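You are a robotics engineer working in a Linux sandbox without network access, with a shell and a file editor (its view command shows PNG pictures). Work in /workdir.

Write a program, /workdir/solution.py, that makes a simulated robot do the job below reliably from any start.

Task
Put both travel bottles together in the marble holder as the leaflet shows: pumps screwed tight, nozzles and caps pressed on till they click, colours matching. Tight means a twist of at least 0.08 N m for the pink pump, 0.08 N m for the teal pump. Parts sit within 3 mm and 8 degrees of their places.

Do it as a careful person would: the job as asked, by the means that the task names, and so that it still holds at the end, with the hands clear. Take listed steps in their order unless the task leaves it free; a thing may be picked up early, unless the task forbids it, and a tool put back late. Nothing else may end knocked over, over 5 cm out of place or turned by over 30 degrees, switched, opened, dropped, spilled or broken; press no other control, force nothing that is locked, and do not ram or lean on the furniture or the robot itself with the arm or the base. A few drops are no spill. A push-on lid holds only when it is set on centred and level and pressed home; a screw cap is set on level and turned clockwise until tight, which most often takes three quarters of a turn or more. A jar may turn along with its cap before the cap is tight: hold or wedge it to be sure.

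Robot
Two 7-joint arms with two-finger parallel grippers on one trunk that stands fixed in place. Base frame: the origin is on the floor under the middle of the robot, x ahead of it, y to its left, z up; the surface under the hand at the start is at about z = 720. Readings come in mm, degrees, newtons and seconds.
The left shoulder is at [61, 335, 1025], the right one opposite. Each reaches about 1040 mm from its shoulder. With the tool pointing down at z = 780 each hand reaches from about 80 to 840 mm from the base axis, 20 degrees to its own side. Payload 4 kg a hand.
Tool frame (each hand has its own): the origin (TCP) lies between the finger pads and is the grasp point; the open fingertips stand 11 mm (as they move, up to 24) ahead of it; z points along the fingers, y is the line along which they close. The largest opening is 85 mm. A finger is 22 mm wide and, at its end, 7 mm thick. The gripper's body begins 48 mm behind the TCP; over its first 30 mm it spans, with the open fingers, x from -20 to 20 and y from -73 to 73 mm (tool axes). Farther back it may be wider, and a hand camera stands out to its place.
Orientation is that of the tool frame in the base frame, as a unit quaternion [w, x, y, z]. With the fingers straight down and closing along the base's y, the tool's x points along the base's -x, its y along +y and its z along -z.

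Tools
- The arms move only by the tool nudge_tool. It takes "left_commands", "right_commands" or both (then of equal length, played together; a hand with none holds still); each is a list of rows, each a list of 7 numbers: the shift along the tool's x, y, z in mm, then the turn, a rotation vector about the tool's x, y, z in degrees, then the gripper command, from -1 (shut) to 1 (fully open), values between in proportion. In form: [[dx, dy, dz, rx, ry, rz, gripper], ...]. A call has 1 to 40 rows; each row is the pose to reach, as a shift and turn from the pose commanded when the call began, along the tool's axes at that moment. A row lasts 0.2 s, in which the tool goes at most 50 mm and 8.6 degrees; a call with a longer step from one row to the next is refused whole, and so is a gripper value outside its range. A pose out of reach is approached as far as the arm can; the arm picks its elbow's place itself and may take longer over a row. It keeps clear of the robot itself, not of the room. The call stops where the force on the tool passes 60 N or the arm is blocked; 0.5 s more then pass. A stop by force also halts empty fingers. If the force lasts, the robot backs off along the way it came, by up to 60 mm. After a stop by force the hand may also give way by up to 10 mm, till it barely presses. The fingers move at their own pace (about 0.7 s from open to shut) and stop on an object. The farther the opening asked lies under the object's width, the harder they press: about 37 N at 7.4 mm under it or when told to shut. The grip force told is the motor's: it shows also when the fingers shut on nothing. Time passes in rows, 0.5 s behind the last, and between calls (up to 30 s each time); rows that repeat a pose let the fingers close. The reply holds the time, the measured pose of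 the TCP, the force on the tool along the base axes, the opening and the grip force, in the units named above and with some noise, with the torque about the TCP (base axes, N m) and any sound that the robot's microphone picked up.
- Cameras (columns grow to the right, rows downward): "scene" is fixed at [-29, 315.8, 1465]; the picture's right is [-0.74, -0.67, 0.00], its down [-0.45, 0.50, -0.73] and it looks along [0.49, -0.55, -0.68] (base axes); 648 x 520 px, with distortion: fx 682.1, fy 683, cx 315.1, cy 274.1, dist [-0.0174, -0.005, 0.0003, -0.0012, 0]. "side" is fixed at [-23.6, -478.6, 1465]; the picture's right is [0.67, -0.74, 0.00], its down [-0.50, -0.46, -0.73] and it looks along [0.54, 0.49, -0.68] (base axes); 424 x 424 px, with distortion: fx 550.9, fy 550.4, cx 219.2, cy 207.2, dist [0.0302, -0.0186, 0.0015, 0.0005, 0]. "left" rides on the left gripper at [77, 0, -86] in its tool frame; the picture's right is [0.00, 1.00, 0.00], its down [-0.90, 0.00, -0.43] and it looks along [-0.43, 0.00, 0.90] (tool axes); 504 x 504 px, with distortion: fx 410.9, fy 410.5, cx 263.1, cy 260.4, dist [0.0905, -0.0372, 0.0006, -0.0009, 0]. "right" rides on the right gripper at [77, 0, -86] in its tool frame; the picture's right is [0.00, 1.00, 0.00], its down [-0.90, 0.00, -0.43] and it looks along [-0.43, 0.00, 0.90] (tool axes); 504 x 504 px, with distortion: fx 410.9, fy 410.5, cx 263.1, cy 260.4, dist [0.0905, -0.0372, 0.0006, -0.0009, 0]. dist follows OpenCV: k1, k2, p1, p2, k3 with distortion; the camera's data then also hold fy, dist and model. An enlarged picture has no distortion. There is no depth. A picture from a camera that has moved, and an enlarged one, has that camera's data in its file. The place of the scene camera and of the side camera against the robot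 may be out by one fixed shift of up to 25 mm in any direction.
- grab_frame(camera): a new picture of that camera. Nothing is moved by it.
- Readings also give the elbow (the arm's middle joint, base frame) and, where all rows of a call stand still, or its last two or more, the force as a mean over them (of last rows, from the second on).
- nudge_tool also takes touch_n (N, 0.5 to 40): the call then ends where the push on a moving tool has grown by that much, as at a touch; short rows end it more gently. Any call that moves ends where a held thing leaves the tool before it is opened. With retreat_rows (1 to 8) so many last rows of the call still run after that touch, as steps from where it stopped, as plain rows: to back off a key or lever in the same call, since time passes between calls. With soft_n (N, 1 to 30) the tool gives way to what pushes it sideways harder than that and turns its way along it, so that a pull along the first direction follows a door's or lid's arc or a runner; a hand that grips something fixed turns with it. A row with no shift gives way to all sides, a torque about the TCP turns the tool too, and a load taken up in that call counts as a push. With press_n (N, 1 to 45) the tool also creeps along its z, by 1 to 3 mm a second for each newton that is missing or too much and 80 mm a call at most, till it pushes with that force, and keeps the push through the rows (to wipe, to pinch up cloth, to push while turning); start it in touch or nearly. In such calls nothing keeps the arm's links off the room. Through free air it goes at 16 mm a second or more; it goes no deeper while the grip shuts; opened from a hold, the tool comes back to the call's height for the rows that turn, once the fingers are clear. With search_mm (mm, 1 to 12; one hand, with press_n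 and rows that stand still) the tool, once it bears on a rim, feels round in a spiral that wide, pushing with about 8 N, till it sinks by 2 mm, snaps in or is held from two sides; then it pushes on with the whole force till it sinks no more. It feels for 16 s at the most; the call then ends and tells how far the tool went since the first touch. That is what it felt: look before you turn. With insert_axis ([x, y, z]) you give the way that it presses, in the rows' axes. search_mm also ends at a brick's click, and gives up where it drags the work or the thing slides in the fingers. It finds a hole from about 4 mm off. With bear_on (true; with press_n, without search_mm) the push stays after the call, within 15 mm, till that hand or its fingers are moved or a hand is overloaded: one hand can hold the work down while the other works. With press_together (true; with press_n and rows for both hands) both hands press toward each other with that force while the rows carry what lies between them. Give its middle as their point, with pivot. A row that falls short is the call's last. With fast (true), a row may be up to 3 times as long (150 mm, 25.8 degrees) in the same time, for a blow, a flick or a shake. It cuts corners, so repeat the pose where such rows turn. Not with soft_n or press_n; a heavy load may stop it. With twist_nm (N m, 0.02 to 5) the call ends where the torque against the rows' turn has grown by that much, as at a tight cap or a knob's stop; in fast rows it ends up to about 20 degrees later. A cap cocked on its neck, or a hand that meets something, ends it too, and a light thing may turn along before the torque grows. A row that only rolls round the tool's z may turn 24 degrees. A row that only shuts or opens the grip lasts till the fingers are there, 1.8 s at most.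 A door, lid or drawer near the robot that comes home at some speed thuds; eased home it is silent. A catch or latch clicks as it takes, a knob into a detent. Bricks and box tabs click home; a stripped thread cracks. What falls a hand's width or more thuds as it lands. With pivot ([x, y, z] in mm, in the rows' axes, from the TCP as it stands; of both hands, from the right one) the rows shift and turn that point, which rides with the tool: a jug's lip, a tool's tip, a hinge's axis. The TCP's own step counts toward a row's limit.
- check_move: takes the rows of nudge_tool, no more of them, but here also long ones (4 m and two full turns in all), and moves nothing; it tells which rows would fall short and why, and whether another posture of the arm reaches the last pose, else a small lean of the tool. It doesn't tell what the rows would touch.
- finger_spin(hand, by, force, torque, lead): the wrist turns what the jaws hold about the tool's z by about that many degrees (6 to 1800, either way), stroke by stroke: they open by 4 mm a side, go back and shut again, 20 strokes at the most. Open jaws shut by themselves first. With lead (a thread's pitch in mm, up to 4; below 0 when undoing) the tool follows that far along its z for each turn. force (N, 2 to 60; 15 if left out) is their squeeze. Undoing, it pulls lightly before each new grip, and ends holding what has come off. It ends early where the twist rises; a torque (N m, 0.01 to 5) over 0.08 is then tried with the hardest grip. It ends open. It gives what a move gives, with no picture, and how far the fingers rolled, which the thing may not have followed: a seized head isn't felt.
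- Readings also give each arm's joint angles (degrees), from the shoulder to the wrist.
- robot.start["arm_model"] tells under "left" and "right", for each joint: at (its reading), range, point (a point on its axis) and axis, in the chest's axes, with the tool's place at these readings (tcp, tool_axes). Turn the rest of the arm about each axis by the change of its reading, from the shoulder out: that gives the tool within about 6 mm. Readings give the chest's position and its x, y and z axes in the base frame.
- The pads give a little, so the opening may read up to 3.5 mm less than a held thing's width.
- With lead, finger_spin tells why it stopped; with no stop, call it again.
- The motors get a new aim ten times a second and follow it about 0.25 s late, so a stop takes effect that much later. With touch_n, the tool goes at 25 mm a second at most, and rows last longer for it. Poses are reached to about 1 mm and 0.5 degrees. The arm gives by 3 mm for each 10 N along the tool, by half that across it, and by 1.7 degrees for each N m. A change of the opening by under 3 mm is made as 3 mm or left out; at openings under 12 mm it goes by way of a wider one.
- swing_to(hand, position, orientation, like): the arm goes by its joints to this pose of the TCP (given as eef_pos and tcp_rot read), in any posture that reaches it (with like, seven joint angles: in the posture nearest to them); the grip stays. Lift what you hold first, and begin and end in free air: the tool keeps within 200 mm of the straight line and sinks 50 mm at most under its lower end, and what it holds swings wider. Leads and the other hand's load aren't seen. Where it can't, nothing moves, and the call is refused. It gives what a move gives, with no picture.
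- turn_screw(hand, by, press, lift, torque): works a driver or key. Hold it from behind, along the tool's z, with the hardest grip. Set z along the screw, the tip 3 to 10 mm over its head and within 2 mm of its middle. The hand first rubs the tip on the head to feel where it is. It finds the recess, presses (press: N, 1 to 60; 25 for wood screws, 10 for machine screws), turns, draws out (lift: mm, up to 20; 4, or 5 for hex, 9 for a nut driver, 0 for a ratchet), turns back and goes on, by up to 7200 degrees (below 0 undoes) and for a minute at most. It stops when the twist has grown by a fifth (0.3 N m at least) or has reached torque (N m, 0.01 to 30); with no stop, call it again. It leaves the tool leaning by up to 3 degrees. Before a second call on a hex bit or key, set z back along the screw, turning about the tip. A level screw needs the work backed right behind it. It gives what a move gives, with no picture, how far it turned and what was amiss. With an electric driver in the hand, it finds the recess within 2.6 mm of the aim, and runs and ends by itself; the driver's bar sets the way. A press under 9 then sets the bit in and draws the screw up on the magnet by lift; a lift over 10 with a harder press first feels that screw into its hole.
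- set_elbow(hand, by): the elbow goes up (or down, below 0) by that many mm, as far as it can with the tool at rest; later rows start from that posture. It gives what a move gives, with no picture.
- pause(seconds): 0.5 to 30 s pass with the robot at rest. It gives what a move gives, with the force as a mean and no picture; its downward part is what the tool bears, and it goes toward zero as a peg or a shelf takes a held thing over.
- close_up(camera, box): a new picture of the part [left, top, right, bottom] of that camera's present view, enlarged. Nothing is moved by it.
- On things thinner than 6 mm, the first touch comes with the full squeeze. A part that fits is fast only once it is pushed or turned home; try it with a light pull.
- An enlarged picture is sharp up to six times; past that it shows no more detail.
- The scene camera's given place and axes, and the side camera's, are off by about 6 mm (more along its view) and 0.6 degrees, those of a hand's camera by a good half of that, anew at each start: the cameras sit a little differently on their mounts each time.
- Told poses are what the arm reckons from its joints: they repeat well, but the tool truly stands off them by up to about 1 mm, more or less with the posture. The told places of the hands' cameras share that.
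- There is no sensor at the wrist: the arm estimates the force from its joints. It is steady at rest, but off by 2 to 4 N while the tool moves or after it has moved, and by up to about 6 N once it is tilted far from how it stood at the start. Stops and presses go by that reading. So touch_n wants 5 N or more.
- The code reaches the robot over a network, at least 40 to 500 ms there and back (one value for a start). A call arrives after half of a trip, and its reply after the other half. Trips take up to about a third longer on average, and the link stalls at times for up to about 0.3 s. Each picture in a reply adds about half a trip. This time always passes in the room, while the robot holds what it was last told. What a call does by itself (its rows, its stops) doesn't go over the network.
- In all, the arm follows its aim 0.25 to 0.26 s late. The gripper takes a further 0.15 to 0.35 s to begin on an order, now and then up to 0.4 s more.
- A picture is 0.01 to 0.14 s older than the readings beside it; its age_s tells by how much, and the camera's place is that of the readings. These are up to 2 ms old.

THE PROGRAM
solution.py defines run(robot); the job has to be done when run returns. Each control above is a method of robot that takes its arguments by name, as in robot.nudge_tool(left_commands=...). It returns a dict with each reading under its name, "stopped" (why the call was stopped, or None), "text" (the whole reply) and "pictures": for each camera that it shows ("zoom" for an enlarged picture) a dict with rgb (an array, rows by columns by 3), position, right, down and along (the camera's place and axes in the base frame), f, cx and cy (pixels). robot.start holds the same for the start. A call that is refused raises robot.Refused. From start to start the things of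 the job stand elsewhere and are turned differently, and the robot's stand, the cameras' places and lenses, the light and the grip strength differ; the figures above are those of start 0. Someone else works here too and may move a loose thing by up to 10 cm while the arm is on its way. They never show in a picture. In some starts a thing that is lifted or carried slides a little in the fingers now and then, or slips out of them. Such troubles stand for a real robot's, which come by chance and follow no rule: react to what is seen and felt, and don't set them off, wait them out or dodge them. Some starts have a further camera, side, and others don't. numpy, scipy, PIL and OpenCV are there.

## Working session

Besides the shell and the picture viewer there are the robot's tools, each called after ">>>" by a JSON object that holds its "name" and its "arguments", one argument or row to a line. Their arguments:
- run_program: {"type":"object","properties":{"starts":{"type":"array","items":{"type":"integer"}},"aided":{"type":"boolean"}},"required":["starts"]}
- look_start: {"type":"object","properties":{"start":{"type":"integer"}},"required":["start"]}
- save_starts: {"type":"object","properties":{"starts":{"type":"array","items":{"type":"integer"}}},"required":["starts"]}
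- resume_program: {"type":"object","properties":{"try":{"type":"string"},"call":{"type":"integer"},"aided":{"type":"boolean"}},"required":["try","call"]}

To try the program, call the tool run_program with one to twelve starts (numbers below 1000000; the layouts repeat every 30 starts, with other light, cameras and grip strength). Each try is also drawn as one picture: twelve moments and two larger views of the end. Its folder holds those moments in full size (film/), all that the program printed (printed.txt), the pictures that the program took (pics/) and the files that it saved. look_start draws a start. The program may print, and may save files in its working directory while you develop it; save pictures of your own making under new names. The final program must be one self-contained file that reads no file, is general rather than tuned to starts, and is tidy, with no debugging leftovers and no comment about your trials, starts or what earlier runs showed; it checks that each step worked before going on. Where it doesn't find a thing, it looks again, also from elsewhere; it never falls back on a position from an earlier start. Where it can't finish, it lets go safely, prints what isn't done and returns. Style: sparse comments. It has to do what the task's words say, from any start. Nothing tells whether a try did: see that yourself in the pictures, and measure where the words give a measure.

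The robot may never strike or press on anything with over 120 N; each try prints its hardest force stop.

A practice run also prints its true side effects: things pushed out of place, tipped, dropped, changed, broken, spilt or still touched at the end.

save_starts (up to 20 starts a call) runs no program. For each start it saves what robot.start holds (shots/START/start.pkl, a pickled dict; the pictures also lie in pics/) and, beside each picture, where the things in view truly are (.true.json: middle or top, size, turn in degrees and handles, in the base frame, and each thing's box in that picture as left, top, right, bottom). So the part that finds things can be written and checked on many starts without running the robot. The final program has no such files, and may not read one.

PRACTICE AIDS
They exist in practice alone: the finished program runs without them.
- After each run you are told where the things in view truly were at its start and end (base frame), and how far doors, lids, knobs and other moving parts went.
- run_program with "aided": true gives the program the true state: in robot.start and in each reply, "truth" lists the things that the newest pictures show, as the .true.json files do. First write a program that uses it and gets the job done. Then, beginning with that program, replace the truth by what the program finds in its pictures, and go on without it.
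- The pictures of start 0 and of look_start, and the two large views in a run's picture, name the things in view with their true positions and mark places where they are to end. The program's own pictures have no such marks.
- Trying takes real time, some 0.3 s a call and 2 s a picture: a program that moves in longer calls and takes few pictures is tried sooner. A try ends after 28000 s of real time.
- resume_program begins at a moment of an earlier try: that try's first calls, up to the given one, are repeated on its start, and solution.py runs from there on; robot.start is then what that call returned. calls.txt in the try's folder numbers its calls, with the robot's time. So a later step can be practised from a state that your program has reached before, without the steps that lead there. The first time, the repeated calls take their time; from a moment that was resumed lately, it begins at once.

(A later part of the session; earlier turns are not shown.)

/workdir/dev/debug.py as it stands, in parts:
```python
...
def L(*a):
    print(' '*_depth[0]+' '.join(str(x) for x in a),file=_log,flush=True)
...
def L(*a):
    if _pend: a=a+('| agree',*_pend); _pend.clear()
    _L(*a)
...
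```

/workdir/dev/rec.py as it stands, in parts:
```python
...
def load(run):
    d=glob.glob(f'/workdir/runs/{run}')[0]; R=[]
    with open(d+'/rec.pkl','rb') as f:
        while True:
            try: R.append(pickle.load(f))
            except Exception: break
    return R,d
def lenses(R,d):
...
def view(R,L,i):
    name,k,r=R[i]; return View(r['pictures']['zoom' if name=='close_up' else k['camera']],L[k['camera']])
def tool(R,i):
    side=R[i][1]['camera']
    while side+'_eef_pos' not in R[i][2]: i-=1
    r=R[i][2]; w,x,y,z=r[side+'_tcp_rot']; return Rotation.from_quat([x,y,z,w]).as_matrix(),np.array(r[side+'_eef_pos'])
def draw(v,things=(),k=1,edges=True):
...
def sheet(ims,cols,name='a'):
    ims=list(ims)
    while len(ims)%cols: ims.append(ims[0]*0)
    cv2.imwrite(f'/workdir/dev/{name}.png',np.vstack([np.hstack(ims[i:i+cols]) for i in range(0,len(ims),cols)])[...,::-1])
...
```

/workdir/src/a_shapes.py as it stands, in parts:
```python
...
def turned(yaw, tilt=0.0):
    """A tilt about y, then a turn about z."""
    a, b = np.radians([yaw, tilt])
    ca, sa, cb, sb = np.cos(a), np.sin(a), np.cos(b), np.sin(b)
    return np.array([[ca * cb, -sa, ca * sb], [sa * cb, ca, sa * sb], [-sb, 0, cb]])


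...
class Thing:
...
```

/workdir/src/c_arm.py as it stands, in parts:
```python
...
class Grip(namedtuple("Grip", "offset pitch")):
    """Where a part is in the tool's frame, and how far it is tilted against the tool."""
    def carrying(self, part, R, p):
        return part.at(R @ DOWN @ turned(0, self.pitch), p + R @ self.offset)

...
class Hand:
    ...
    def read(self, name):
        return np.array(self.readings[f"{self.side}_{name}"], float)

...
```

```bash
cd /workdir && cat > dev/lg.sh <<'E'
#!/bin/bash
# lg.sh run [from-call] [lines]  : log without plain moves
f=/workdir/runs/$1/log.txt
if [ -n "$2" ]; then awk -v n="#$2" 'found||$2==n{found=1;print}' $f | grep -v " pic$" | head -${3:-60} | sed 's/, /,/g; s/stopped in row/row/; s/the force on the tool changed by as much as was asked/TOUCH/' | cut -c1-${4:-200}
else grep -v "^ *\. " $f | sed 's/, /,/g' | cut -c1-170; fi
E
chmod +x dev/lg.sh; dev/lg.sh 016_start3 | head -70
```

```text
survey
 update [V,V,V,V,V,V,V,V,V,V,V,V,V,V,V,V,V,V,V,V,V] 7
  -> [[pink,cap],[pink,bottle],[pink,nozzle],[teal,cap],[pink,pump],[teal,nozzle],[marble,holder],[teal,bottle],[wood,rest],[teal,pump]] 
 ->  <marble holder [493.5,122.9,747.2] y178 l0.0> <teal pump [326.3,-129.5,733.4] y-120 l90.0> <pink nozzle [532.3,-193.1,727.5] y0 l0.0> <pink cap [399.9,215.9,733.3] y
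mount [pink,bottle]
 calibrate right
  update [V,V,V,V,V,V] 9
   -> [[pink,pump],[teal,nozzle],[pink,bottle],[wood,rest],[pink,nozzle],[teal,cap],[teal,pump]] 
  ->  [-1.0,3.8,1.3][ 0.26 -0.09  0.11] | agree pbot:0.99 pbot:0.87 pbot:0.70 pbot:0.83 pbot:1.00 pbot:1.00 ppum:0.74 ppum:0.60 ppum:0.75 ppum:1.00 ppum:0.68 ppum:0.71 tp
 pick <pink bottle [419.2,25.8,749.0] y68 l0.0> G(115,right,P([419.2,25.8,782.3],338,0),48) 
  recheck right <pink bottle [419.2,25.8,749.0] y68 l0.0> 230
   -> True <pink bottle [419.1,25.7,749.0] y69 l0.0> | agree pbot:0.88 pnoz:0.00 ppum:1.00 wres:0.71 tbot:0.33 tnoz:1.00
  recheck right <pink bottle [419.1,25.7,749.0] y69 l0.0> 135
   -> True <pink bottle [418.8,26.0,749.0] y68 l0.0> | agree pbot:0.89 ppum:0.82
  ->  Grip([-0.3,-0.0,33.3],0.0)
 set_on right
  check_grip right V
   ->  Grip([-1.1,-0.3,35.2],0.6) | agree pbot:0.79
  check_holder [V] pink
   -> True <marble holder [493.8,129.2,747.2] y178 l0.0>[] | agree mhol:0.98
 inspect right <pink bottle [533.6,127.8,754.8] y-1 l0.2>
  check_holder [V,V] pink
   -> False <marble holder [493.8,129.2,747.2] y178 l0.0>[] | agree mhol:0.24
  find_holder right
   update [V,V,V,V,V] 4
    -> [[pink,pump],[teal,nozzle],[pink,cap],[marble,holder],[teal,cap]] 
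  !! the holder has moved
recover
mount [pink,bottle]
 inspect right <pink bottle [533.3,127.7,754.8] y-1 l0.2>
  check_holder [V,V] pink
   -> False <marble holder [493.5,129.1,747.2] y178 l0.0>[] | agree mhol:0.27
  find_holder right
   update [V,V,V,V,V] 4
    -> [[pink,pump],[teal,nozzle],[pink,cap],[marble,holder],[teal,cap]] 
  !! the holder has moved
recover
mount [pink,bottle]
 inspect right <pink bottle [533.3,127.8,754.8] y-1 l0.2>
  check_holder [V,V] pink
   -> False <marble holder [493.5,129.1,747.2] y178 l0.0>[] | agree mhol:0.25
  find_holder right
   update [V,V,V,V,V] 4
    -> [[pink,pump],[teal,nozzle],[pink,cap],[marble,holder],[teal,cap]] 
  !! the holder has moved
recover
mount [pink,bottle]
 inspect right <pink bottle [533.2,127.5,754.8] y-2 l0.2>
  check_holder [V,V] pink
   -> False <marble holder [493.4,129.0,747.2] y178 l0.0>[] | agree mhol:0.25
  find_holder right
   update [V,V,V,V,V] 4
    -> [[pink,pump],[teal,nozzle],[pink,cap],[marble,holder],[teal,cap]] 
  !! the holder has moved
recover
mount [pink,bottle]
 inspect right <pink bottle [533.3,127.6,754.8] y-2 l0.2>
  check_holder [V,V] pink
   -> False <marble holder [493.5,129.0,747.2] y178 l0.0>[] | agree mhol:0.25
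  find_holder right
   update [V,V,V,V,V] 4
    -> [[pink,pump],[teal,nozzle],[pink,cap],[marble,holder],[teal,cap]] 
  !! the holder has moved
recover
mount [teal,bottle]
 pick <teal bottle [611.2,-78.3,749.0] y60 l0.0> G(127,right,P([611.2,-78.3,782.3],330,0),48) 
  recheck right <teal bottle [611.2,-78.3,749.0] y60 l0.0> 230
   -> True <teal bottle [606.0,-77.9,749.0] y63 l0.0> | agree tbot:0.75 pnoz:0.50 wres:0.54 tnoz:1.00
  recheck right <teal bottle [606.0,-77.9,749.0] y63 l0.0> 135
   -> True <teal bottle [606.0,-77.9,749.0] y63 l0.0> | agree tbot:0.76 tnoz:0.90
```

```bash
cd /workdir && grep -n -A4 -m1 "inspect right" runs/016_start3/log.txt | cut -c1-150; grep -A40 -m1 "mount \[teal,bottle" runs/016_start3/log.txt | sed 's/, /,/g' | cut -c1-170;  grep -B3 "check_grip" runs/016_start3/log.txt | grep pic | tr '\n' ' '; grep -A8 -m1 "inspect right" runs/016_start3/log.txt | grep pic
```

```text
99: inspect right <pink bottle [533.6, 127.8, 754.8] y-1 l0.2>
100-  . #79  r  120.8 [532.0, 128.4, 865.5] F [-0.8, 0.5, -0.2] Mz -0.01 w 85.2 J [34, 60, -31, 47, 27, 78, 122] 
101-  . #80  r  126.8 [550.5, 100.7, 866.0] F [-2.2, 1.2, -0.1] Mz -0.09 w 85.2 J [39, 57, -5, 48, 4, 75, 1] 
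102-  . #81  r  132.8 [568.8, 73.8, 865.4] F [-1.8, 2.0, 0.5] Mz 0.12 w 85.2 J [46, 56, 22, 51, -19, 75, -119] 
103-  . #82 pic
mount [teal,bottle]
 pick <teal bottle [611.2,-78.3,749.0] y60 l0.0> G(127,right,P([611.2,-78.3,782.3],330,0),48) 
  . #155  r  265.4 [614.4,-80.3,865.0] F [-2.5,0.8,0.3] Mz -0.01 w 85.2 J [23,50,-2,64,1,67,125] 
  recheck right <teal bottle [611.2,-78.3,749.0] y60 l0.0> 230
   . #156 pic
   -> True <teal bottle [606.0,-77.9,749.0] y63 l0.0> | agree tbot:0.75 pnoz:0.50 wres:0.54 tnoz:1.00
  . #157  r  267.1 [614.2,-80.1,865.2] F [-2.5,1.0,0.2] Mz -0.01 w 48.0 J [23,50,-2,64,1,67,125] 
  . #158  r {'touch_n': 8} 270.5 [605.7,-77.5,822.4] F [-1.5,1.0,0.5] Mz -0.02 w 48.0 J [24,51,-3,69,3,60,127] 
  recheck right <teal bottle [606.0,-77.9,749.0] y63 l0.0> 135
   . #159 pic
   -> True <teal bottle [606.0,-77.9,749.0] y63 l0.0> | agree tbot:0.76 tnoz:0.90
  . #160  r  271.6 [605.6,-78.3,816.4] F [-0.8,0.8,1.5] Mz -0.06 w 48.0 J [23,52,-3,68,3,60,127] 
  . #161  r {'touch_n': 8} 274.3 [605.7,-77.8,782.3] F [-1.9,1.2,0.8] Mz 0.05 w 48.0 J [24,54,-2,70,2,56,128] 
  . #162  r  275.9 [605.7,-77.9,782.4] F [-1.9,1.1,1.3] Mz 0.06 w 33.2 J [24,54,-2,70,2,56,128] 
  ->  Grip([-0.4,0.0,33.4],0.0)
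 set_on right
  . #163  r  278.2 [606.2,-77.9,904.5] F [-2.0,0.1,-0.6] Mz -0.01 w 33.2 J [23,46,-3,62,2,71,127] 
  . #164  r  281.6 [492.7,99.0,904.2] F [-1.0,-0.1,0.7] Mz 0.03 w 33.2 J [50,48,12,61,-9,73,50] 
  . #165 pic
  check_grip right V
   !! the teal bottle is not in the fingers as it should be | agree tbot:0.58 tbot:0.52
recover
 put_down right False
  . #166  r  283.6 [500.3,20.7,904.5] F [-0.7,0.2,0.8] Mz 0.06 w 33.2 J [45,41,13,74,-9,66,58] 
  . #167  r  285.6 [499.9,20.6,816.9] F [-1.3,0.3,0.2] Mz 0.11 w 33.2 J [44,47,11,80,-10,54,59] 
  . #168  r {'touch_n': 6} 288.5 [499.8,21.0,782.2] F [-1.8,0.4,4.1] Mz 0.11 w 33.2 J [44,50,10,81,-10,50,59] 
  . #169  r  289.9 [499.8,21.1,781.6] F [-1.8,0.7,0.7] Mz 0.09 w 44.0 J [44,50,10,81,-10,50,59] 
  . #170  r  291.4 [499.8,20.8,806.2] F [-1.6,-1.3,-0.9] Mz 0.03 w 44.0 J [45,48,12,80,-11,53,60] 
  . #171  r  292.8 [499.8,20.5,865.5] F [-0.2,-0.5,-1.5] Mz -0.06 w 44.0 J [45,43,12,77,-10,60,59] 
mount [teal,bottle]
 pick <teal bottle [499.8,20.6,749.0] y-90 l0.0> G(130,right,P([499.8,20.6,782.3],-90,0),48) 
  . #172  r  293.8 [500.0,17.8,865.7] F [-1.3,0.9,-1.4] Mz -0.01 w 44.0 J [45,43,12,77,-10,61,59] 
  recheck right <teal bottle [499.8,20.6,749.0] y-90 l0.0> 230
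   . #173 pic
   -> True <teal bottle [499.8,20.1,749.0] y-90 l0.0> | agree tbot:0.82 tpum:0.20 pnoz:1.00 ppum:0.79 wres:0.68 tnoz:1.00
  . #174  r  295.2 [500.1,17.5,865.5] F [-1.5,0.7,-1.2] Mz -0.02 w 48.0 J [45,43,12,77,-10,61,59] 
  . #175  r {'touch_n': 8} 298.6 [499.4,20.4,822.0] F [-0.9,0.8,-0.2] Mz 0.04 w 48.0 J [44,47,11,79,-10,55,59] 
  recheck right <teal bottle [499.8,20.1,749.0] y-90 l0.0> 135
   . #176 pic
   -> True <teal bottle [499.8,20.6,749.0] y-90 l0.0> | agree tbot:0.85
  . #177  r  299.7 [499.7,20.3,817.7] F [-1.5,0.6,0.4] Mz 0.07 w 48.0 J [44,47,11,79,-10,55,59] 
  . #72 pic   . #165 pic   . #182 pic   . #188 pic   . #205 pic   . #222 pic   . #239 pic   . #245 pic   . #82 pic
  . #84 pic
```

```bash
cd /workdir && cat > dev/t1.py <<'E'
exec(open('/workdir/dev/rec.py').read().split("if __name__")[0])
R,d=load('016_start3'); L=lenses(R,d)
h=Thing('marble','holder',turned(178),[493.8,129.2,747.2]); b=Thing('pink','bottle',turned(-1),[533.3,127.7,757])
ims=[draw(view(R,L,i),[h,b]) for i in (82,84)]
Rt,p=tool(R,165); tb=Grip(np.array([-.4,0,33.4]),0).carrying(Thing('teal','bottle',np.eye(3),[0,0,0]),Rt,p)
ims+=[draw(view(R,L,165),[h,b,tb]),draw(view(R,L,159),[Thing('teal','bottle',turned(63),[606,-77.9,749])])]
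sheet([cv2.resize(i,(600,600)) for i in ims],2)
E
python dev/t1.py
```

```text
(no output)
```

View /workdir/dev/a.png

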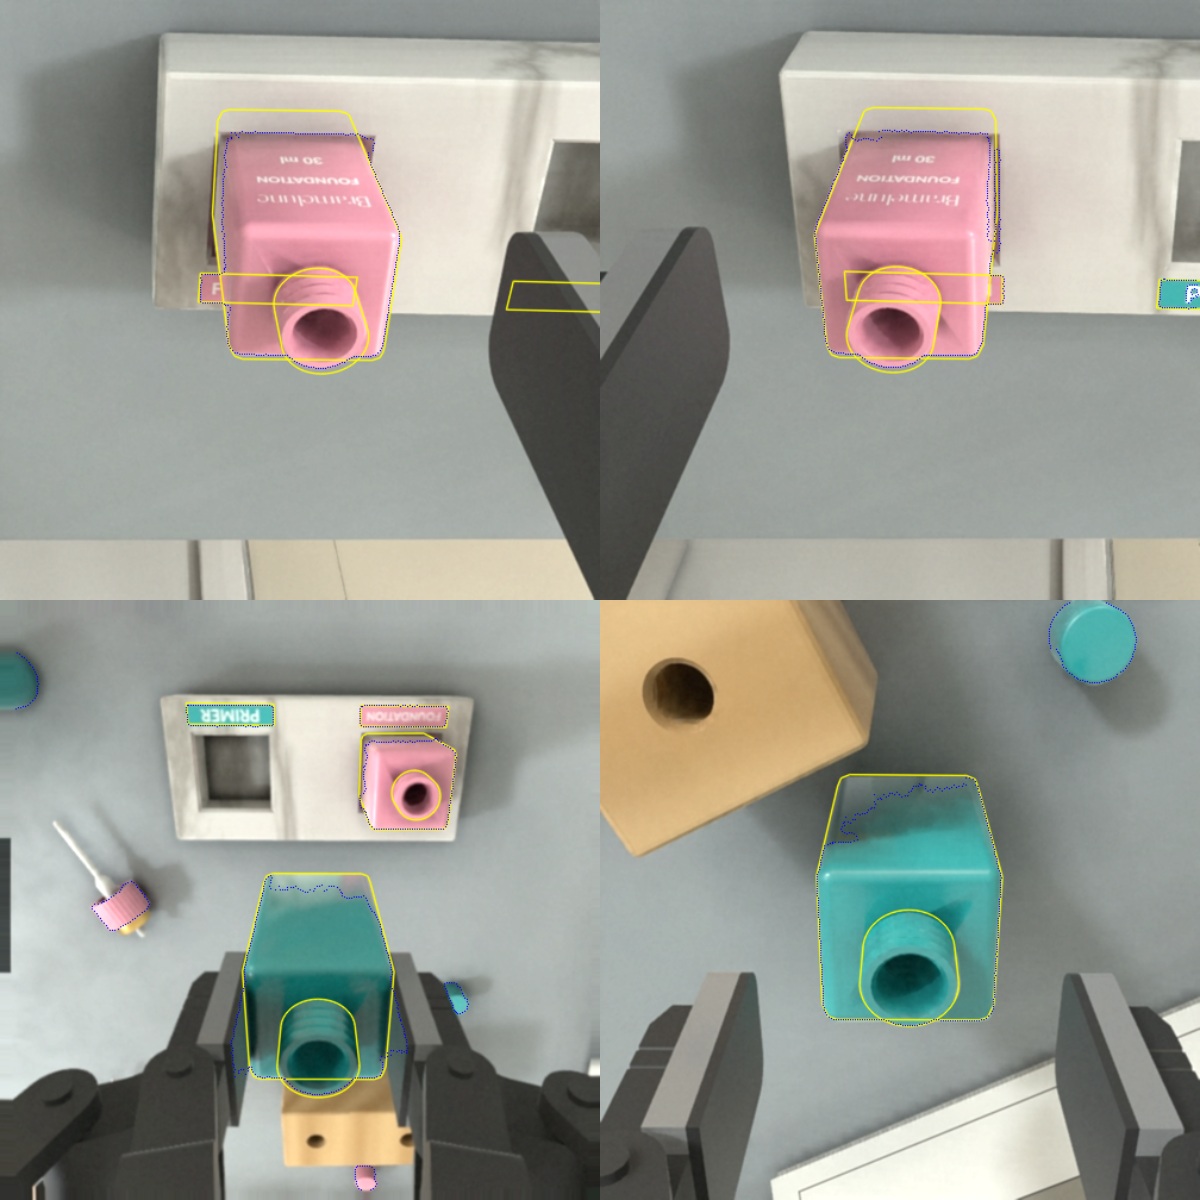

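```bash
cd /workdir && dev/lg.sh 016_start6 | awk '/mount \[pink,pump/{f=1} f' | grep -v "^ *recheck\|check_holder \|check_grip " | head -75; grep -B3 "did not get there" runs/016_start6/log.txt | grep "^ *\. " | sed 's/, /,/g' | cut -c1-260
```

```text
mount [pink,pump]
 pick <pink pump [510.2,135.3,733.4] y4 l90.0> G(60,left,P([519.6,136.0,748.0],4,35),41) 
  !! the left hand did not get there: out of reach
recover
mount [pink,pump]
 pick <pink pump [510.2,135.3,733.4] y4 l90.0> G(75,left,P([519.6,136.0,748.0],4,35),41) 
  !! the left hand did not get there: out of reach
recover
mount [pink,pump]
 pick <pink pump [510.2,135.3,733.4] y4 l90.0> G(75,left,P([519.6,136.0,748.0],4,35),41) 
  !! the left hand did not get there: out of reach
recover
mount [pink,pump]
 pick <pink pump [510.2,135.3,733.4] y4 l90.0> G(75,left,P([519.6,136.0,748.0],4,35),41) 
   -> True <pink pump [510.4,135.5,733.4] y4 l90.0> | agree ppum:0.69 tcap:0.99
   -> True <pink pump [511.0,135.4,733.4] y4 l90.0> | agree ppum:1.00
  !! the fingers met something at the pink pump
recover
mount [pink,pump]
 pick <pink pump [511.0,135.4,733.4] y4 l90.0> G(76,left,P([520.4,136.1,748.0],4,35),41) 
  !! the left hand did not get there: out of reach
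recover
mount [teal,pump]
 pick <teal pump [730.8,-148.6,733.4] y-40 l90.0> G(21,right,P([726.3,-144.8,749.8],140,20),35) 
   -> True <teal pump [733.9,-145.3,733.4] y-44 l90.0> | agree tpum:0.97 tnoz:0.85 wres:0.45
   -> True <teal pump [733.8,-145.2,733.4] y-44 l90.0> | agree tpum:0.76 tnoz:0.51
  ->  Grip([-0.4,-0.0,16.8],-110.0)
 put_down right
 pick <teal pump [515.1,-70.3,733.4] y120 l90.0> G(121,right,P([509.6,-60.7,746.8],120,45),41) 
   -> True <teal pump [512.3,-70.5,733.4] y119 l90.0> | agree tpum:0.74 wres:0.57
   -> True <teal pump [512.5,-70.6,733.4] y119 l90.0> | agree tpum:0.96
  ->  Grip([-1.6,-0.0,17.3],45.0)
 set_on right
   ->  Grip([-1.1,0.4,17.8],48.6) | agree tpum:0.67
   -> True <marble holder [580.4,24.9,747.2] y-61 l0.0>[<teal bottle [600.5,-11.1,757.0] y-62 l0.0>] | agree tbot:0.61
 inspect right <teal pump [600.5,-11.1,801.1] y102 l0.2>
   -> True <marble holder [581.4,27.5,747.2] y-63 l0.0>[<teal bottle [600.0,-8.8,757.0] y-62 l0.0>] | agree tbot:0.45
  -> 0.07 <teal pump [600.0,-8.7,801.5] y-62 l0.3> | agree tpum:0.60 tpum:0.60 tpum:0.60 tpum:0.60
 screw right <teal pump [600.0,-8.7,801.5] y-62 l0.3>
 inspect right <teal pump [600.0,-8.7,801.5] y-62 l0.3>
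   -> True <marble holder [584.7,27.6,747.2] y-71 l0.0>[<teal bottle [598.0,-10.3,757.0] y-68 l0.0>] | agree tbot:0.52
  -> 0.17 <teal pump [597.9,-10.4,794.2] y-68 l1.5> | agree tpum:0.22 tpum:0.25 tpum:0.50 tpum:0.51
 tighten right <teal pump [597.9,-10.4,794.2] y-68 l1.5>
  -> False 
 inspect right <teal pump [597.9,-10.4,794.2] y-68 l1.5>
   -> True <marble holder [584.9,27.6,747.2] y-71 l0.0>[<teal bottle [597.9,-10.1,757.0] y-70 l0.0>] | agree tbot:0.52
  search [teal,pump] [597.9,-10.2,720.0] | agree tpum:0.22 tpum:0.25 tpum:0.49 tpum:0.49
   update [V,V,V,V] 4
    -> [[teal,cap],[wood,rest],[pink,nozzle],[pink,pump]] 
   survey
    update [V,V,V,V,V,V,V,V,V,V,V,V,V,V,V,V,V,V,V,V,V] 7
     -> [[teal,cap],[pink,pump]] 
    ->  <pink bottle [568.6,65.5,757.0] y20 l0.0> <teal bottle [597.9,-10.1,757.0] y-70 l0.0> <pink pump [509.7,134.7,733.4] y0 l90.0> <teal cap [583.4,174.1,733.2] y0 l0
   !! the teal pump is not in sight
recover
mount [teal,pump]
 make_room <teal pump [597.9,-10.2,793.9] y-70 l0.5>
  !! there is no way to take the teal pump
recover
mount [teal,pump]
 make_room <teal pump [597.9,-10.2,793.9] y-70 l0.5>
  !! there is no way to take the teal pump
recover
mount [teal,pump]
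 make_room <teal pump [597.9,-10.2,793.9] y-70 l0.5>
  !! there is no way to take the teal pump
recover
mount [teal,pump]
 make_room <teal pump [597.9,-10.2,793.9] y-70 l0.5>
  !! there is no way to take the teal pump
recover
end 855s
  . #122  l  205.8 [445.6,310.4,973.6] F [-1.5,-0.3,0.9] Mz 0.11 w 85.2 J [-13,13,-3,108,-20,58,94] 
  . #123  l  210.4 [586.7,145.8,871.0] F [-0.4,0.0,2.7] Mz 0.16 w 85.2 J [10,74,-19,20,4,118,153] {'left hand out of reach,approached as far as the arm can': 'row 20 (row 20: joint 6 at its end (1 is at the shoulder); short by 5.0 mm and 3.0 degrees)'}
  . #124  l  211.5 [585.8,144.9,869.7] F [0.2,0.7,2.7] Mz 0.18 w 85.2 J [10,74,-19,20,4,118,154] {'left hand out of reach,approached as far as the arm can': 'row 2 (row 2: joint 6 at its end (1 is at the shoulder); short by 6.0 mm and 2.0 degrees)'}
  . #125  l  212.3 [585.7,144.7,869.6] F [0.7,1.0,2.6] Mz 0.16 w 85.2 J [11,74,-15,20,0,118,155] {'left hand out of reach,approached as far as the arm can': 'row 1 (row 1: joint 6 at its end (1 is at the shoulder); short by 6.0 mm and 2.0 degrees)'}
  . #136  l  232.2 [575.8,139.3,866.8] F [0.9,-1.3,1.3] Mz 0.05 w 49.2 J [12,74,-17,22,2,118,155] {'left hand out of reach,approached as far as the arm can': 'row 3 (row 3: joint 6 at its end (1 is at the shoulder); short by 15.0 mm and 0.0 degrees)'}
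```

```bash
cd /workdir && dev/lg.sh 016_start6 125 16 210; echo ...; grep -A42 -m1 "set_on right" <(awk '/mount \[teal,pump/{f=1} f' runs/016_start6/log.txt) | sed 's/, /,/g; s/stopped in row/row/; s/the force on the tool changed by as much as was asked/TOUCH/' | cut -c1-250; grep -A14 -m1 " tighten right" runs/016_start6/log.txt | sed 's/, /,/g' | cut -c1-330
```

```text
  . #125  l  212.3 [585.7,144.7,869.6] F [0.7,1.0,2.6] Mz 0.16 w 85.2 J [11,74,-15,20,0,118,155] {'left hand out of reach,approached as far as the arm can': 'row 1 (row 1: joint 6 at its end (1 is at the should
  !! the left hand did not get there: out of reach
recover
mount [pink,pump]
 pick <pink pump [510.2,135.3,733.4] y4 l90.0> G(75,left,P([519.6,136.0,748.0],4,35),41) 
  . #126  l  213.1 [585.7,144.5,868.4] F [0.5,1.3,2.6] Mz 0.25 w 85.2 J [11,74,-15,20,0,118,155] {'left hand out of reach,approached as far as the arm can': 'row 1 (row 1: joint 6 at its end (1 is at the should
  recheck left <pink pump [510.2,135.3,733.4] y4 l90.0> 230
   -> True <pink pump [510.4,135.5,733.4] y4 l90.0> | agree ppum:0.69 tcap:0.99
  . #128  l  214.8 [585.7,144.5,868.5] F [0.5,1.4,2.6] Mz 0.26 w 45.2 J [11,74,-15,20,0,118,155] 
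  . #129  l  216.2 [585.7,144.5,868.5] F [0.5,1.4,2.6] Mz 0.26 w 41.2 J [11,74,-15,20,0,118,155] 
  . #130  l {'touch_n': 8} 223.2 [520.1,136.2,788.2] F [3.0,-0.1,2.5] Mz 0.22 w 41.2 J [10,68,-16,52,1,94,155] 
  recheck left <pink pump [510.4,135.5,733.4] y4 l90.0> 135
   -> True <pink pump [511.0,135.4,733.4] y4 l90.0> | agree ppum:1.00
  . #132  l  224.3 [520.2,136.1,782.9] F [1.5,0.6,2.3] Mz 0.21 w 41.2 J [10,68,-16,51,1,94,155] 
  . #133  l {'touch_n': 8} 227.1 [521.1,137.1,750.7] F [-0.3,3.4,7.3] Mz 0.13 w 41.2 J [9,71,-16,52,2,90,156] 
  !! the fingers met something at the pink pump
...
 set_on right
  . #168  r  318.5 [507.2,-60.5,869.2] F [0.7,1.7,-2.5] Mz -0.01 w 26.4 J [64,52,19,78,28,71,-124] 
  . #169  r  322.9 [615.9,-85.4,909.3] F [-1.4,-2.7,1.5] Mz -0.26 w 26.4 J [-6,53,-19,68,-32,69,-70] 
  . #170 pic
  check_grip right V
   ->  Grip([-1.1,0.4,17.8],48.6) | agree tpum:0.67
  check_holder [V] teal
   -> True <marble holder [580.4,24.9,747.2] y-61 l0.0>[<teal bottle [600.5,-11.1,757.0] y-62 l0.0>] | agree tbot:0.61
  . #171  r  325.2 [603.7,-24.2,902.1] F [-1.0,-2.8,2.6] Mz -0.17 w 26.4 J [-3,55,-21,70,-35,64,-70] 
  . #172  r  326.5 [603.7,-24.7,872.1] F [-1.6,-1.1,2.1] Mz -0.21 w 26.4 J [-3,58,-21,71,-36,61,-67] 
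  . #173  r {'touch_n': 7} 330.9 [603.8,-24.8,812.0] F [-1.7,-4.2,5.5] Mz -0.17 w 26.4 J [-3,63,-21,72,-36,57,-63] 
 . #174  r  332.3 [603.8,-24.7,810.5] F [-1.6,-2.5,1.8] Mz -0.15 w 36.8 J [-3,63,-21,72,-36,57,-62] 
 . #175  r  333.8 [603.3,-24.5,835.3] F [0.3,-1.5,1.7] Mz -0.1 w 36.8 J [-3,61,-21,72,-36,59,-64] 
 . #176  r  335.0 [603.3,-24.9,871.7] F [-2.0,-3.6,1.3] Mz -0.34 w 36.8 J [-3,57,-21,71,-36,62,-68] 
 inspect right <teal pump [600.5,-11.1,801.1] y102 l0.2>
  . #177  r  336.8 [603.9,-24.4,872.2] F [-1.4,-3.4,1.2] Mz -0.22 w 85.2 J [-2,57,-20,71,-36,62,-68] 
  . #178  r  339.8 [620.2,-72.5,865.6] F [0.8,-0.2,0.2] Mz 0.13 w 85.2 J [31,51,14,62,-12,69,-123] 
  . #179 pic
  . #180  r  341.2 [553.0,-54.3,865.6] F [-0.2,-0.5,0.3] Mz 0.0 w 85.2 J [36,44,13,76,-10,61,-127] 
  . #181 pic
  check_holder [V,V] teal
   -> True <marble holder [581.4,27.5,747.2] y-63 l0.0>[<teal bottle [600.0,-8.8,757.0] y-62 l0.0>] | agree tbot:0.45
  -> 0.07 <teal pump [600.0,-8.7,801.5] y-62 l0.3> | agree tpum:0.60 tpum:0.60 tpum:0.60 tpum:0.60
 screw right <teal pump [600.0,-8.7,801.5] y-62 l0.3>
  . #182  r  343.1 [599.8,-8.5,865.3] F [-1.4,0.4,0.2] Mz 0.2 w 85.2 J [36,52,13,58,-11,71,-130] 
  . #183  r  344.7 [599.6,-8.4,865.4] F [-1.4,0.4,0.1] Mz 0.19 w 41.2 J [36,52,13,58,-11,71,-130] 
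  . #184  r {'touch_n': 7} 348.2 [600.2,-8.2,822.2] F [-0.8,-0.4,-0.4] Mz 0.19 w 41.2 J [36,55,13,61,-11,66,-129] 
  . #185 finger_spin r {'by': 720,'force': 15,'torque': 0.15,'lead': 3} 407.1 [598.6,-8.8,816.7] F [0.7,-1.3,-0.4] Mz 0.03 w 39.6 J [41,55,22,63,-20,64,-125] {'fingers rolled': '720.0','strokes': '5'}
  . #186 finger_spin r {'by': 720,'force': 15,'torque': 0.15,'lead': 3} 433.9 [598.0,-9.3,815.7] F [-0.9,-0.8,0.9] Mz 0.25 w 40.4 J [36,55,10,63,-9,63,-76] {'stopped': 'the twist at the wrist rose to the torque asked for','fingers rolled': '157.0','s
  . #187  r  435.3 [598.4,-9.2,866.1] F [-0.2,-1.5,-0.9] Mz -0.01 w 36.4 J [36,52,11,58,-9,70,-77] 
 inspect right <teal pump [600.0,-8.7,801.5] y-62 l0.3>
  . #188  r  437.1 [598.5,-9.2,865.9] F [-0.2,-1.5,-0.9] Mz 0.0 w 85.2 J [36,52,11,58,-9,70,-77] 
  . #189  r  440.1 [620.2,-70.3,865.5] F [-1.1,-0.3,-0.6] Mz 0.0 w 85.2 J [35,51,23,62,-19,70,-118] 
  . #190 pic
  . #191  r  441.6 [551.9,-52.1,865.2] F [0.4,-0.7,-0.1] Mz 0.05 w 85.2 J [42,45,23,77,-18,62,-121] 
  . #192 pic
  check_holder [V,V] teal
   -> True <marble holder [584.7,27.6,747.2] y-71 l0.0>[<teal bottle [598.0,-10.3,757.0] y-68 l0.0>] | agree tbot:0.52
  -> 0.17 <teal pump [597.9,-10.4,794.2] y-68 l1.5> | agree tpum:0.22 tpum:0.25 tpum:0.50 tpum:0.51
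 tighten right <teal pump [597.9,-10.4,794.2] y-68 l1.5>
  . #193  r  443.5 [597.6,-9.9,864.9] F [-1.0,-0.8,0.0] Mz 0.12 w 85.2 J [41,53,23,59,-19,71,-125] 
  . #194  r  445.1 [597.5,-9.9,865.2] F [-0.7,-0.8,0.0] Mz 0.1 w 41.2 J [41,53,23,60,-19,71,-125] 
  . #195  r {'touch_n': 7} 448.9 [597.1,-10.7,814.4] F [-0.4,-1.1,-0.2] Mz 0.18 w 41.2 J [40,56,22,63,-20,65,-124] 
 tighten right <teal pump [597.9,-10.4,794.2] y-68 l1.5>
  . #193  r  443.5 [597.6,-9.9,864.9] F [-1.0,-0.8,0.0] Mz 0.12 w 85.2 J [41,53,23,59,-19,71,-125] 
  . #194  r  445.1 [597.5,-9.9,865.2] F [-0.7,-0.8,0.0] Mz 0.1 w 41.2 J [41,53,23,60,-19,71,-125] 
  . #195  r {'touch_n': 7} 448.9 [597.1,-10.7,814.4] F [-0.4,-1.1,-0.2] Mz 0.18 w 41.2 J [40,56,22,63,-20,65,-124] 
  . #196  r  450.4 [597.3,-10.6,814.8] F [-0.5,-1.0,0.2] Mz 0.19 w 26.4 J [40,56,22,63,-20,65,-124] 
  . #197  r {'press_n': 12,'twist_nm': 0.22} 452.3 [598.1,-10.3,814.7] F [0.6,-0.9,0.3] Mz 0.02 w 26.8 J [40,56,23,62,-21,65,-126] {'stopped': 'stopped in row 6 (right hand): the torque grew by the amount asked; the commanded pose is now the measured one'}
  . #198  r  454.1 [598.1,-10.3,814.7] F [0.9,-0.5,-0.3] Mz 0.02 w 39.6 J [40,56,23,62,-21,65,-126] 
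  . #199  r  455.7 [598.5,-9.8,865.3] F [0.2,-1.1,-0.8] Mz -0.01 w 39.6 J [40,53,24,59,-20,71,-127] 
  -> False 
 inspect right <teal pump [597.9,-10.4,794.2] y-68 l1.5>
  . #200  r  457.3 [598.5,-9.8,865.1] F [0.1,-1.1,-0.7] Mz -0.02 w 85.2 J [40,53,24,59,-20,71,-127] 
  . #201  r  458.7 [617.1,-72.3,865.5] F [-0.1,0.8,0.3] Mz 0.1 w 85.2 J [35,51,23,63,-19,69,-118] 
  . #202 pic
  . #203  r  460.1 [550.0,-54.5,865.6] F [0.5,-0.7,-1.0] Mz 0.06 w 85.2 J [42,44,23,77,-18,62,-121] 
  . #204 pic
```

```bash
cd /workdir && cat > dev/t1.py <<'E'
exec(open('/workdir/dev/rec.py').read().split("if __name__")[0])
R,d=load('016_start6'); L=lenses(R,d); print({k:l.error for k,l in L.items()})
T=lambda c,k,y,p,t=0:Thing(c,k,turned(y,t),p)
h=T('marble','holder',-63,[581.4,27.5,747.2])
ims=[draw(view(R,L,i),[h,T('teal','bottle',-62,[600,-8.8,757]),T('teal','pump',0,[600,-8.7,801.5])]) for i in (179,181)]
h=T('marble','holder',-71,[584.9,27.6,747.2])
ims+=[draw(view(R,L,i),[h,T('teal','bottle',-70,[597.9,-10.1,757]),T('teal','pump',0,[597.9,-10.4,794])]) for i in (202,)]
Rt,p=tool(R,170); tb=Grip(np.array([-1.1,.4,17.8]),48.6).carrying(T('teal','pump',0,[0,0,0]),Rt,p)
ims+=[draw(view(R,L,170),[T('marble','holder',-61,[580.4,24.9,747.2]),T('teal','bottle',-62,[600.5,-11.1,757]),tb])]
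ims+=[draw(view(R,L,i),[T('pink','pump',4,[511,135.4,733.4],90)]) for i in (127,131)]
sheet([cv2.resize(i,(504,504)) for i in ims],3)
E
python dev/t1.py
```

```text
{'left': array([-0.2 , -0.2 , -2.2 ,  0.19, -0.12,  0.04]), 'right': array([-4.8 , -1.6 , -3.6 , -0.04, -0.22,  0.03])}
```

View /workdir/dev/a.png

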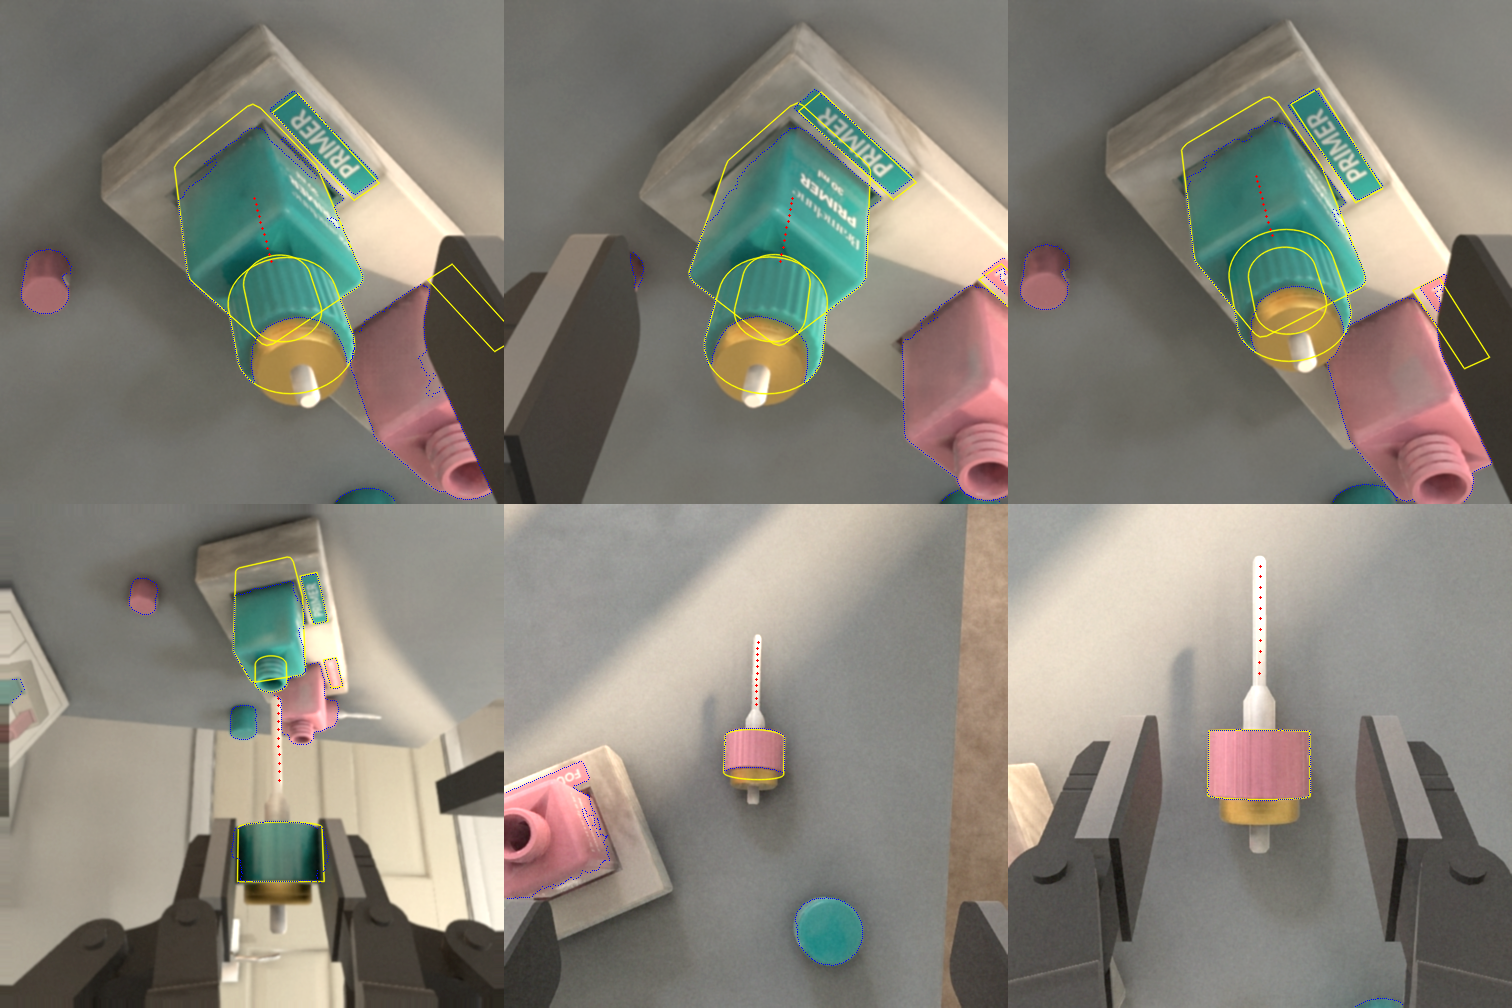

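```bash
cd /workdir && awk '/mount \[pink,pump/{f=1} f' runs/016_start7/log.txt | sed 's/, /,/g; s/stopped in row/row/; s/the force on the tool changed by as much as was asked/TOUCH/' | cut -c1-200 | grep -v "update\|recheck" | head -84
```

```text
mount [pink,pump]
 . #144  r  232.7 [299.3,-480.3,1079.0] F [-0.3,-0.6,2.6] Mz 0.17 w 84.8 J [34,-10,57,105,8,80,-10] 
 calibrate left
  . #145  l  237.0 [491.4,45.5,876.2] F [-0.4,1.9,-0.1] Mz 0.06 w 85.2 J [48,38,25,87,-18,58,-109] 
  . #146 pic
  . #147  l  239.9 [549.7,140.7,966.6] F [-0.6,0.4,-0.4] Mz 0.19 w 85.2 J [30,33,14,77,-8,71,-57] 
  . #148 pic
  . #149  l  242.7 [522.9,83.3,875.6] F [0.4,0.7,0.7] Mz 0.09 w 85.2 J [29,38,2,84,-1,57,-22] 
  . #150 pic
  . #151  l  245.6 [475.8,106.1,966.2] F [-0.2,0.2,-0.6] Mz -0.03 w 85.2 J [20,27,-12,88,6,66,21] 
  . #152 pic
  . #153  l  248.4 [499.6,127.1,876.1] F [-1.0,0.4,0.2] Mz 0.12 w 85.2 J [11,36,-22,93,16,55,64] 
  . #154 pic
  . #155  l  251.3 [421.8,46.0,965.6] F [-1.0,1.9,1.1] Mz 0.01 w 85.2 J [14,30,-38,89,19,68,94] 
  . #156 pic
   -> [[teal,cap],[marble,holder],[pink,nozzle],[pink,pump],[teal,pump],[pink,cap]] 
  ->  [0.3,-2.0,-5.0][ 0.3   0.09 -0.12] | agree mhol:1.00 mhol:0.99 mhol:1.00 mhol:0.61 mhol:0.61 mhol:0.27 ppum:0.73 ppum:0.67 ppum:0.76 ppum:1.00 ppum:0.85 ppum:0.89 tpum:0.00 tpum:0.66 tpum:0.68 t
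 pick <pink pump [408.9,120.6,733.4] y64 l90.0> G(108,left,P([413.8,130.6,746.8],64,45),41) 
  . #157  l  256.0 [456.5,219.4,866.2] F [-0.6,1.4,0.8] Mz 0.33 w 85.2 J [-34,53,-41,94,-9,64,122] 
   . #158 pic
   -> True <pink pump [408.5,120.4,733.4] y64 l90.0> | agree ppum:0.71 pcap:0.78 pnoz:0.73
  . #159  l  257.8 [456.5,219.3,866.3] F [-0.7,1.2,0.8] Mz 0.31 w 45.2 J [-34,53,-41,94,-9,64,122] 
  . #160  l  259.3 [456.5,219.3,866.3] F [-0.6,1.3,0.8] Mz 0.3 w 41.2 J [-34,53,-41,94,-9,64,122] 
  . #161  l {'touch_n': 8} 267.5 [413.7,130.9,786.6] F [-0.4,2.0,1.3] Mz 0.35 w 41.2 J [-26,60,-41,105,-10,43,121] 
   . #162 pic
   -> True <pink pump [408.2,120.2,733.4] y64 l90.0> | agree ppum:0.84
  . #163  l  268.6 [412.6,130.0,782.0] F [-0.3,1.6,1.9] Mz 0.22 w 41.2 J [-26,60,-41,106,-10,41,121] 
  . #164  l {'touch_n': 8} 271.5 [412.5,130.3,746.7] F [-1.9,1.4,1.1] Mz 0.44 w 41.2 J [-25,64,-39,105,-9,38,122] 
  . #165  l  273.3 [412.6,130.3,746.5] F [-2.0,1.6,1.2] Mz 0.54 w 26.8 J [-25,65,-39,105,-9,38,122] 
  ->  Grip([-1.5,-0.0,17.0],45.0)
 set_on left
  . #166  l  275.6 [413.0,130.7,868.5] F [-0.4,0.7,-0.4] Mz 0.29 w 26.8 J [-27,49,-43,105,-15,51,118] 
  . #167  l  280.2 [492.0,-10.0,909.1] F [-1.2,-0.2,0.4] Mz -0.01 w 26.8 J [58,44,-5,85,52,70,54] 
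  . #168 pic
  check_grip left V
   ->  Grip([-0.6,-0.7,16.8],48.8) | agree ppum:0.73
  check_holder [V] pink
   -> True <marble holder [524.5,62.1,747.2] y142 l0.0>[<pink bottle [554.3,36.7,757.0] y-39 l0.0>] | agree pbot:0.58
  . #169  l  282.4 [543.1,29.6,901.4] F [-1.4,-0.8,0.2] Mz -0.06 w 26.8 J [55,46,-2,87,57,66,53] 
  . #170  l  283.8 [543.4,29.4,871.6] F [-1.4,-1.7,1.1] Mz 0.07 w 26.8 J [55,48,-1,88,58,63,50] 
  . #171  l {'touch_n': 7} 288.1 [543.5,28.7,811.7] F [-1.8,-0.8,5.0] Mz -0.09 w 26.8 J [56,54,0,89,61,59,44] 
 . #172  l  290.1 [543.5,28.6,811.7] F [-1.5,0.0,0.8] Mz -0.07 w 37.2 J [56,55,0,89,61,59,44] 
 . #173  l  291.7 [543.5,29.4,834.6] F [-1.6,-0.6,-0.4] Mz 0.02 w 37.2 J [56,52,0,89,60,61,46] 
 . #174  l  292.8 [543.3,29.4,872.3] F [-1.3,0.1,-0.5] Mz -0.07 w 37.2 J [55,48,-1,88,59,64,50] 
 inspect left <pink pump [554.3,35.8,801.0] y37 l0.3>
  . #175  l  294.6 [543.3,29.5,872.2] F [-1.3,0.1,-0.4] Mz -0.08 w 85.2 J [55,48,-1,88,59,64,50] 
  . #176  l  297.4 [540.7,-27.0,865.5] F [-1.2,0.8,0.4] Mz 0.0 w 85.2 J [25,51,-26,66,21,68,85] 
  . #177 pic
  . #178  l  298.8 [490.5,22.6,865.6] F [-1.0,-0.1,-0.4] Mz 0.08 w 85.2 J [20,43,-27,83,21,59,84] 
  . #179 pic
  check_holder [V,V] pink
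   -> True <marble holder [524.9,63.9,747.2] y147 l0.0>[<pink bottle [558.9,42.2,757.0] y-38 l0.0>] | agree pbot:0.57
  search [pink,pump] [558.4,40.9,720.0] | agree ppum:0.11 ppum:0.17 ppum:0.29 ppum:0.26
   . #180  l  301.0 [540.4,30.4,975.0] F [-1.0,0.3,-0.6] Mz 0.07 w 85.2 J [17,42,-32,64,21,79,104] 
   . #181 pic
   . #182  l  305.1 [565.5,20.4,975.5] F [-1.3,-0.4,0.7] Mz 0.08 w 85.2 J [26,43,-14,56,9,82,34] 
   . #183 pic
   . #184  l  309.1 [579.5,44.3,975.6] F [-1.0,-1.0,0.1] Mz -0.01 w 85.2 J [30,42,4,57,-3,81,-36] 
   . #185 pic
   . #186  l  313.2 [558.7,61.3,975.4] F [-0.1,0.5,0.1] Mz 0.02 w 85.2 J [39,39,22,66,-14,78,-108] 
   . #187 pic
    -> [[teal,cap],[pink,nozzle],[teal,pump],[pink,cap],[wood,rest]] 
   survey
    . #188  l  318.1 [652.2,29.7,1007.6] F [-2.1,0.8,1.2] Mz -0.07 w 85.2 J [39,34,9,72,12,50,-39] 
    . #189 pic
    . #190  l  319.8 [652.3,120.7,1008.2] F [-0.2,-0.3,0.5] Mz 0.1 w 85.2 J [30,28,8,83,11,44,-30] 
    . #191 pic
    . #192  l  321.5 [652.5,210.6,1008.0] F [-0.5,0.3,-1.0] Mz 0.11 w 85.2 J [18,24,5,89,7,39,-19] 
    . #193 pic
    . #194  l  323.5 [490.9,210.3,1011.4] F [0.1,-1.0,-0.2] Mz 0.08 w 85.2 J [25,8,4,110,11,42,-27] 
    . #195 pic
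    . #196  l  325.2 [490.5,119.3,1011.1] F [-0.2,0.6,-0.3] Mz -0.06 w 85.2 J [35,13,2,103,16,47,-43] 
    . #197 pic
    . #198  l  326.9 [491.2,30.1,1011.4] F [-2.0,1.0,0.9] Mz 0.09 w 85.2 J [44,20,0,93,19,52,-53] 
    . #199 pic
    . #200  l  328.9 [327.4,30.3,1017.1] F [-1.2,1.2,0.3] Mz 0.05 w 85.2 J [53,9,-5,104,16,60,-65] 
    . #201 pic
    . #202  l  330.6 [327.6,120.0,1016.9] F [-0.2,-1.1,-0.2] Mz 0.06 w 85.2 J [46,-1,-2,115,13,56,-54] 
    . #203 pic
    . #204  l  332.3 [328.1,210.4,1017.4] F [-0.4,-0.7,0.9] Mz 0.03 w 85.2 J [39,-9,6,122,11,55,-38] 
    . #205 pic
    . #206  l  335.1 [300.6,480.3,1081.1] F [-1.1,-1.1,1.0] Mz 0.04 w 85.2 J [24,-8,49,105,6,80,-7] 
    . #207  r  339.7 [652.5,-90.3,1007.9] F [0.1,-1.4,0.8] Mz 0.1 w 84.8 J [47,32,31,80,-7,45,-19] 
    . #208 pic
```

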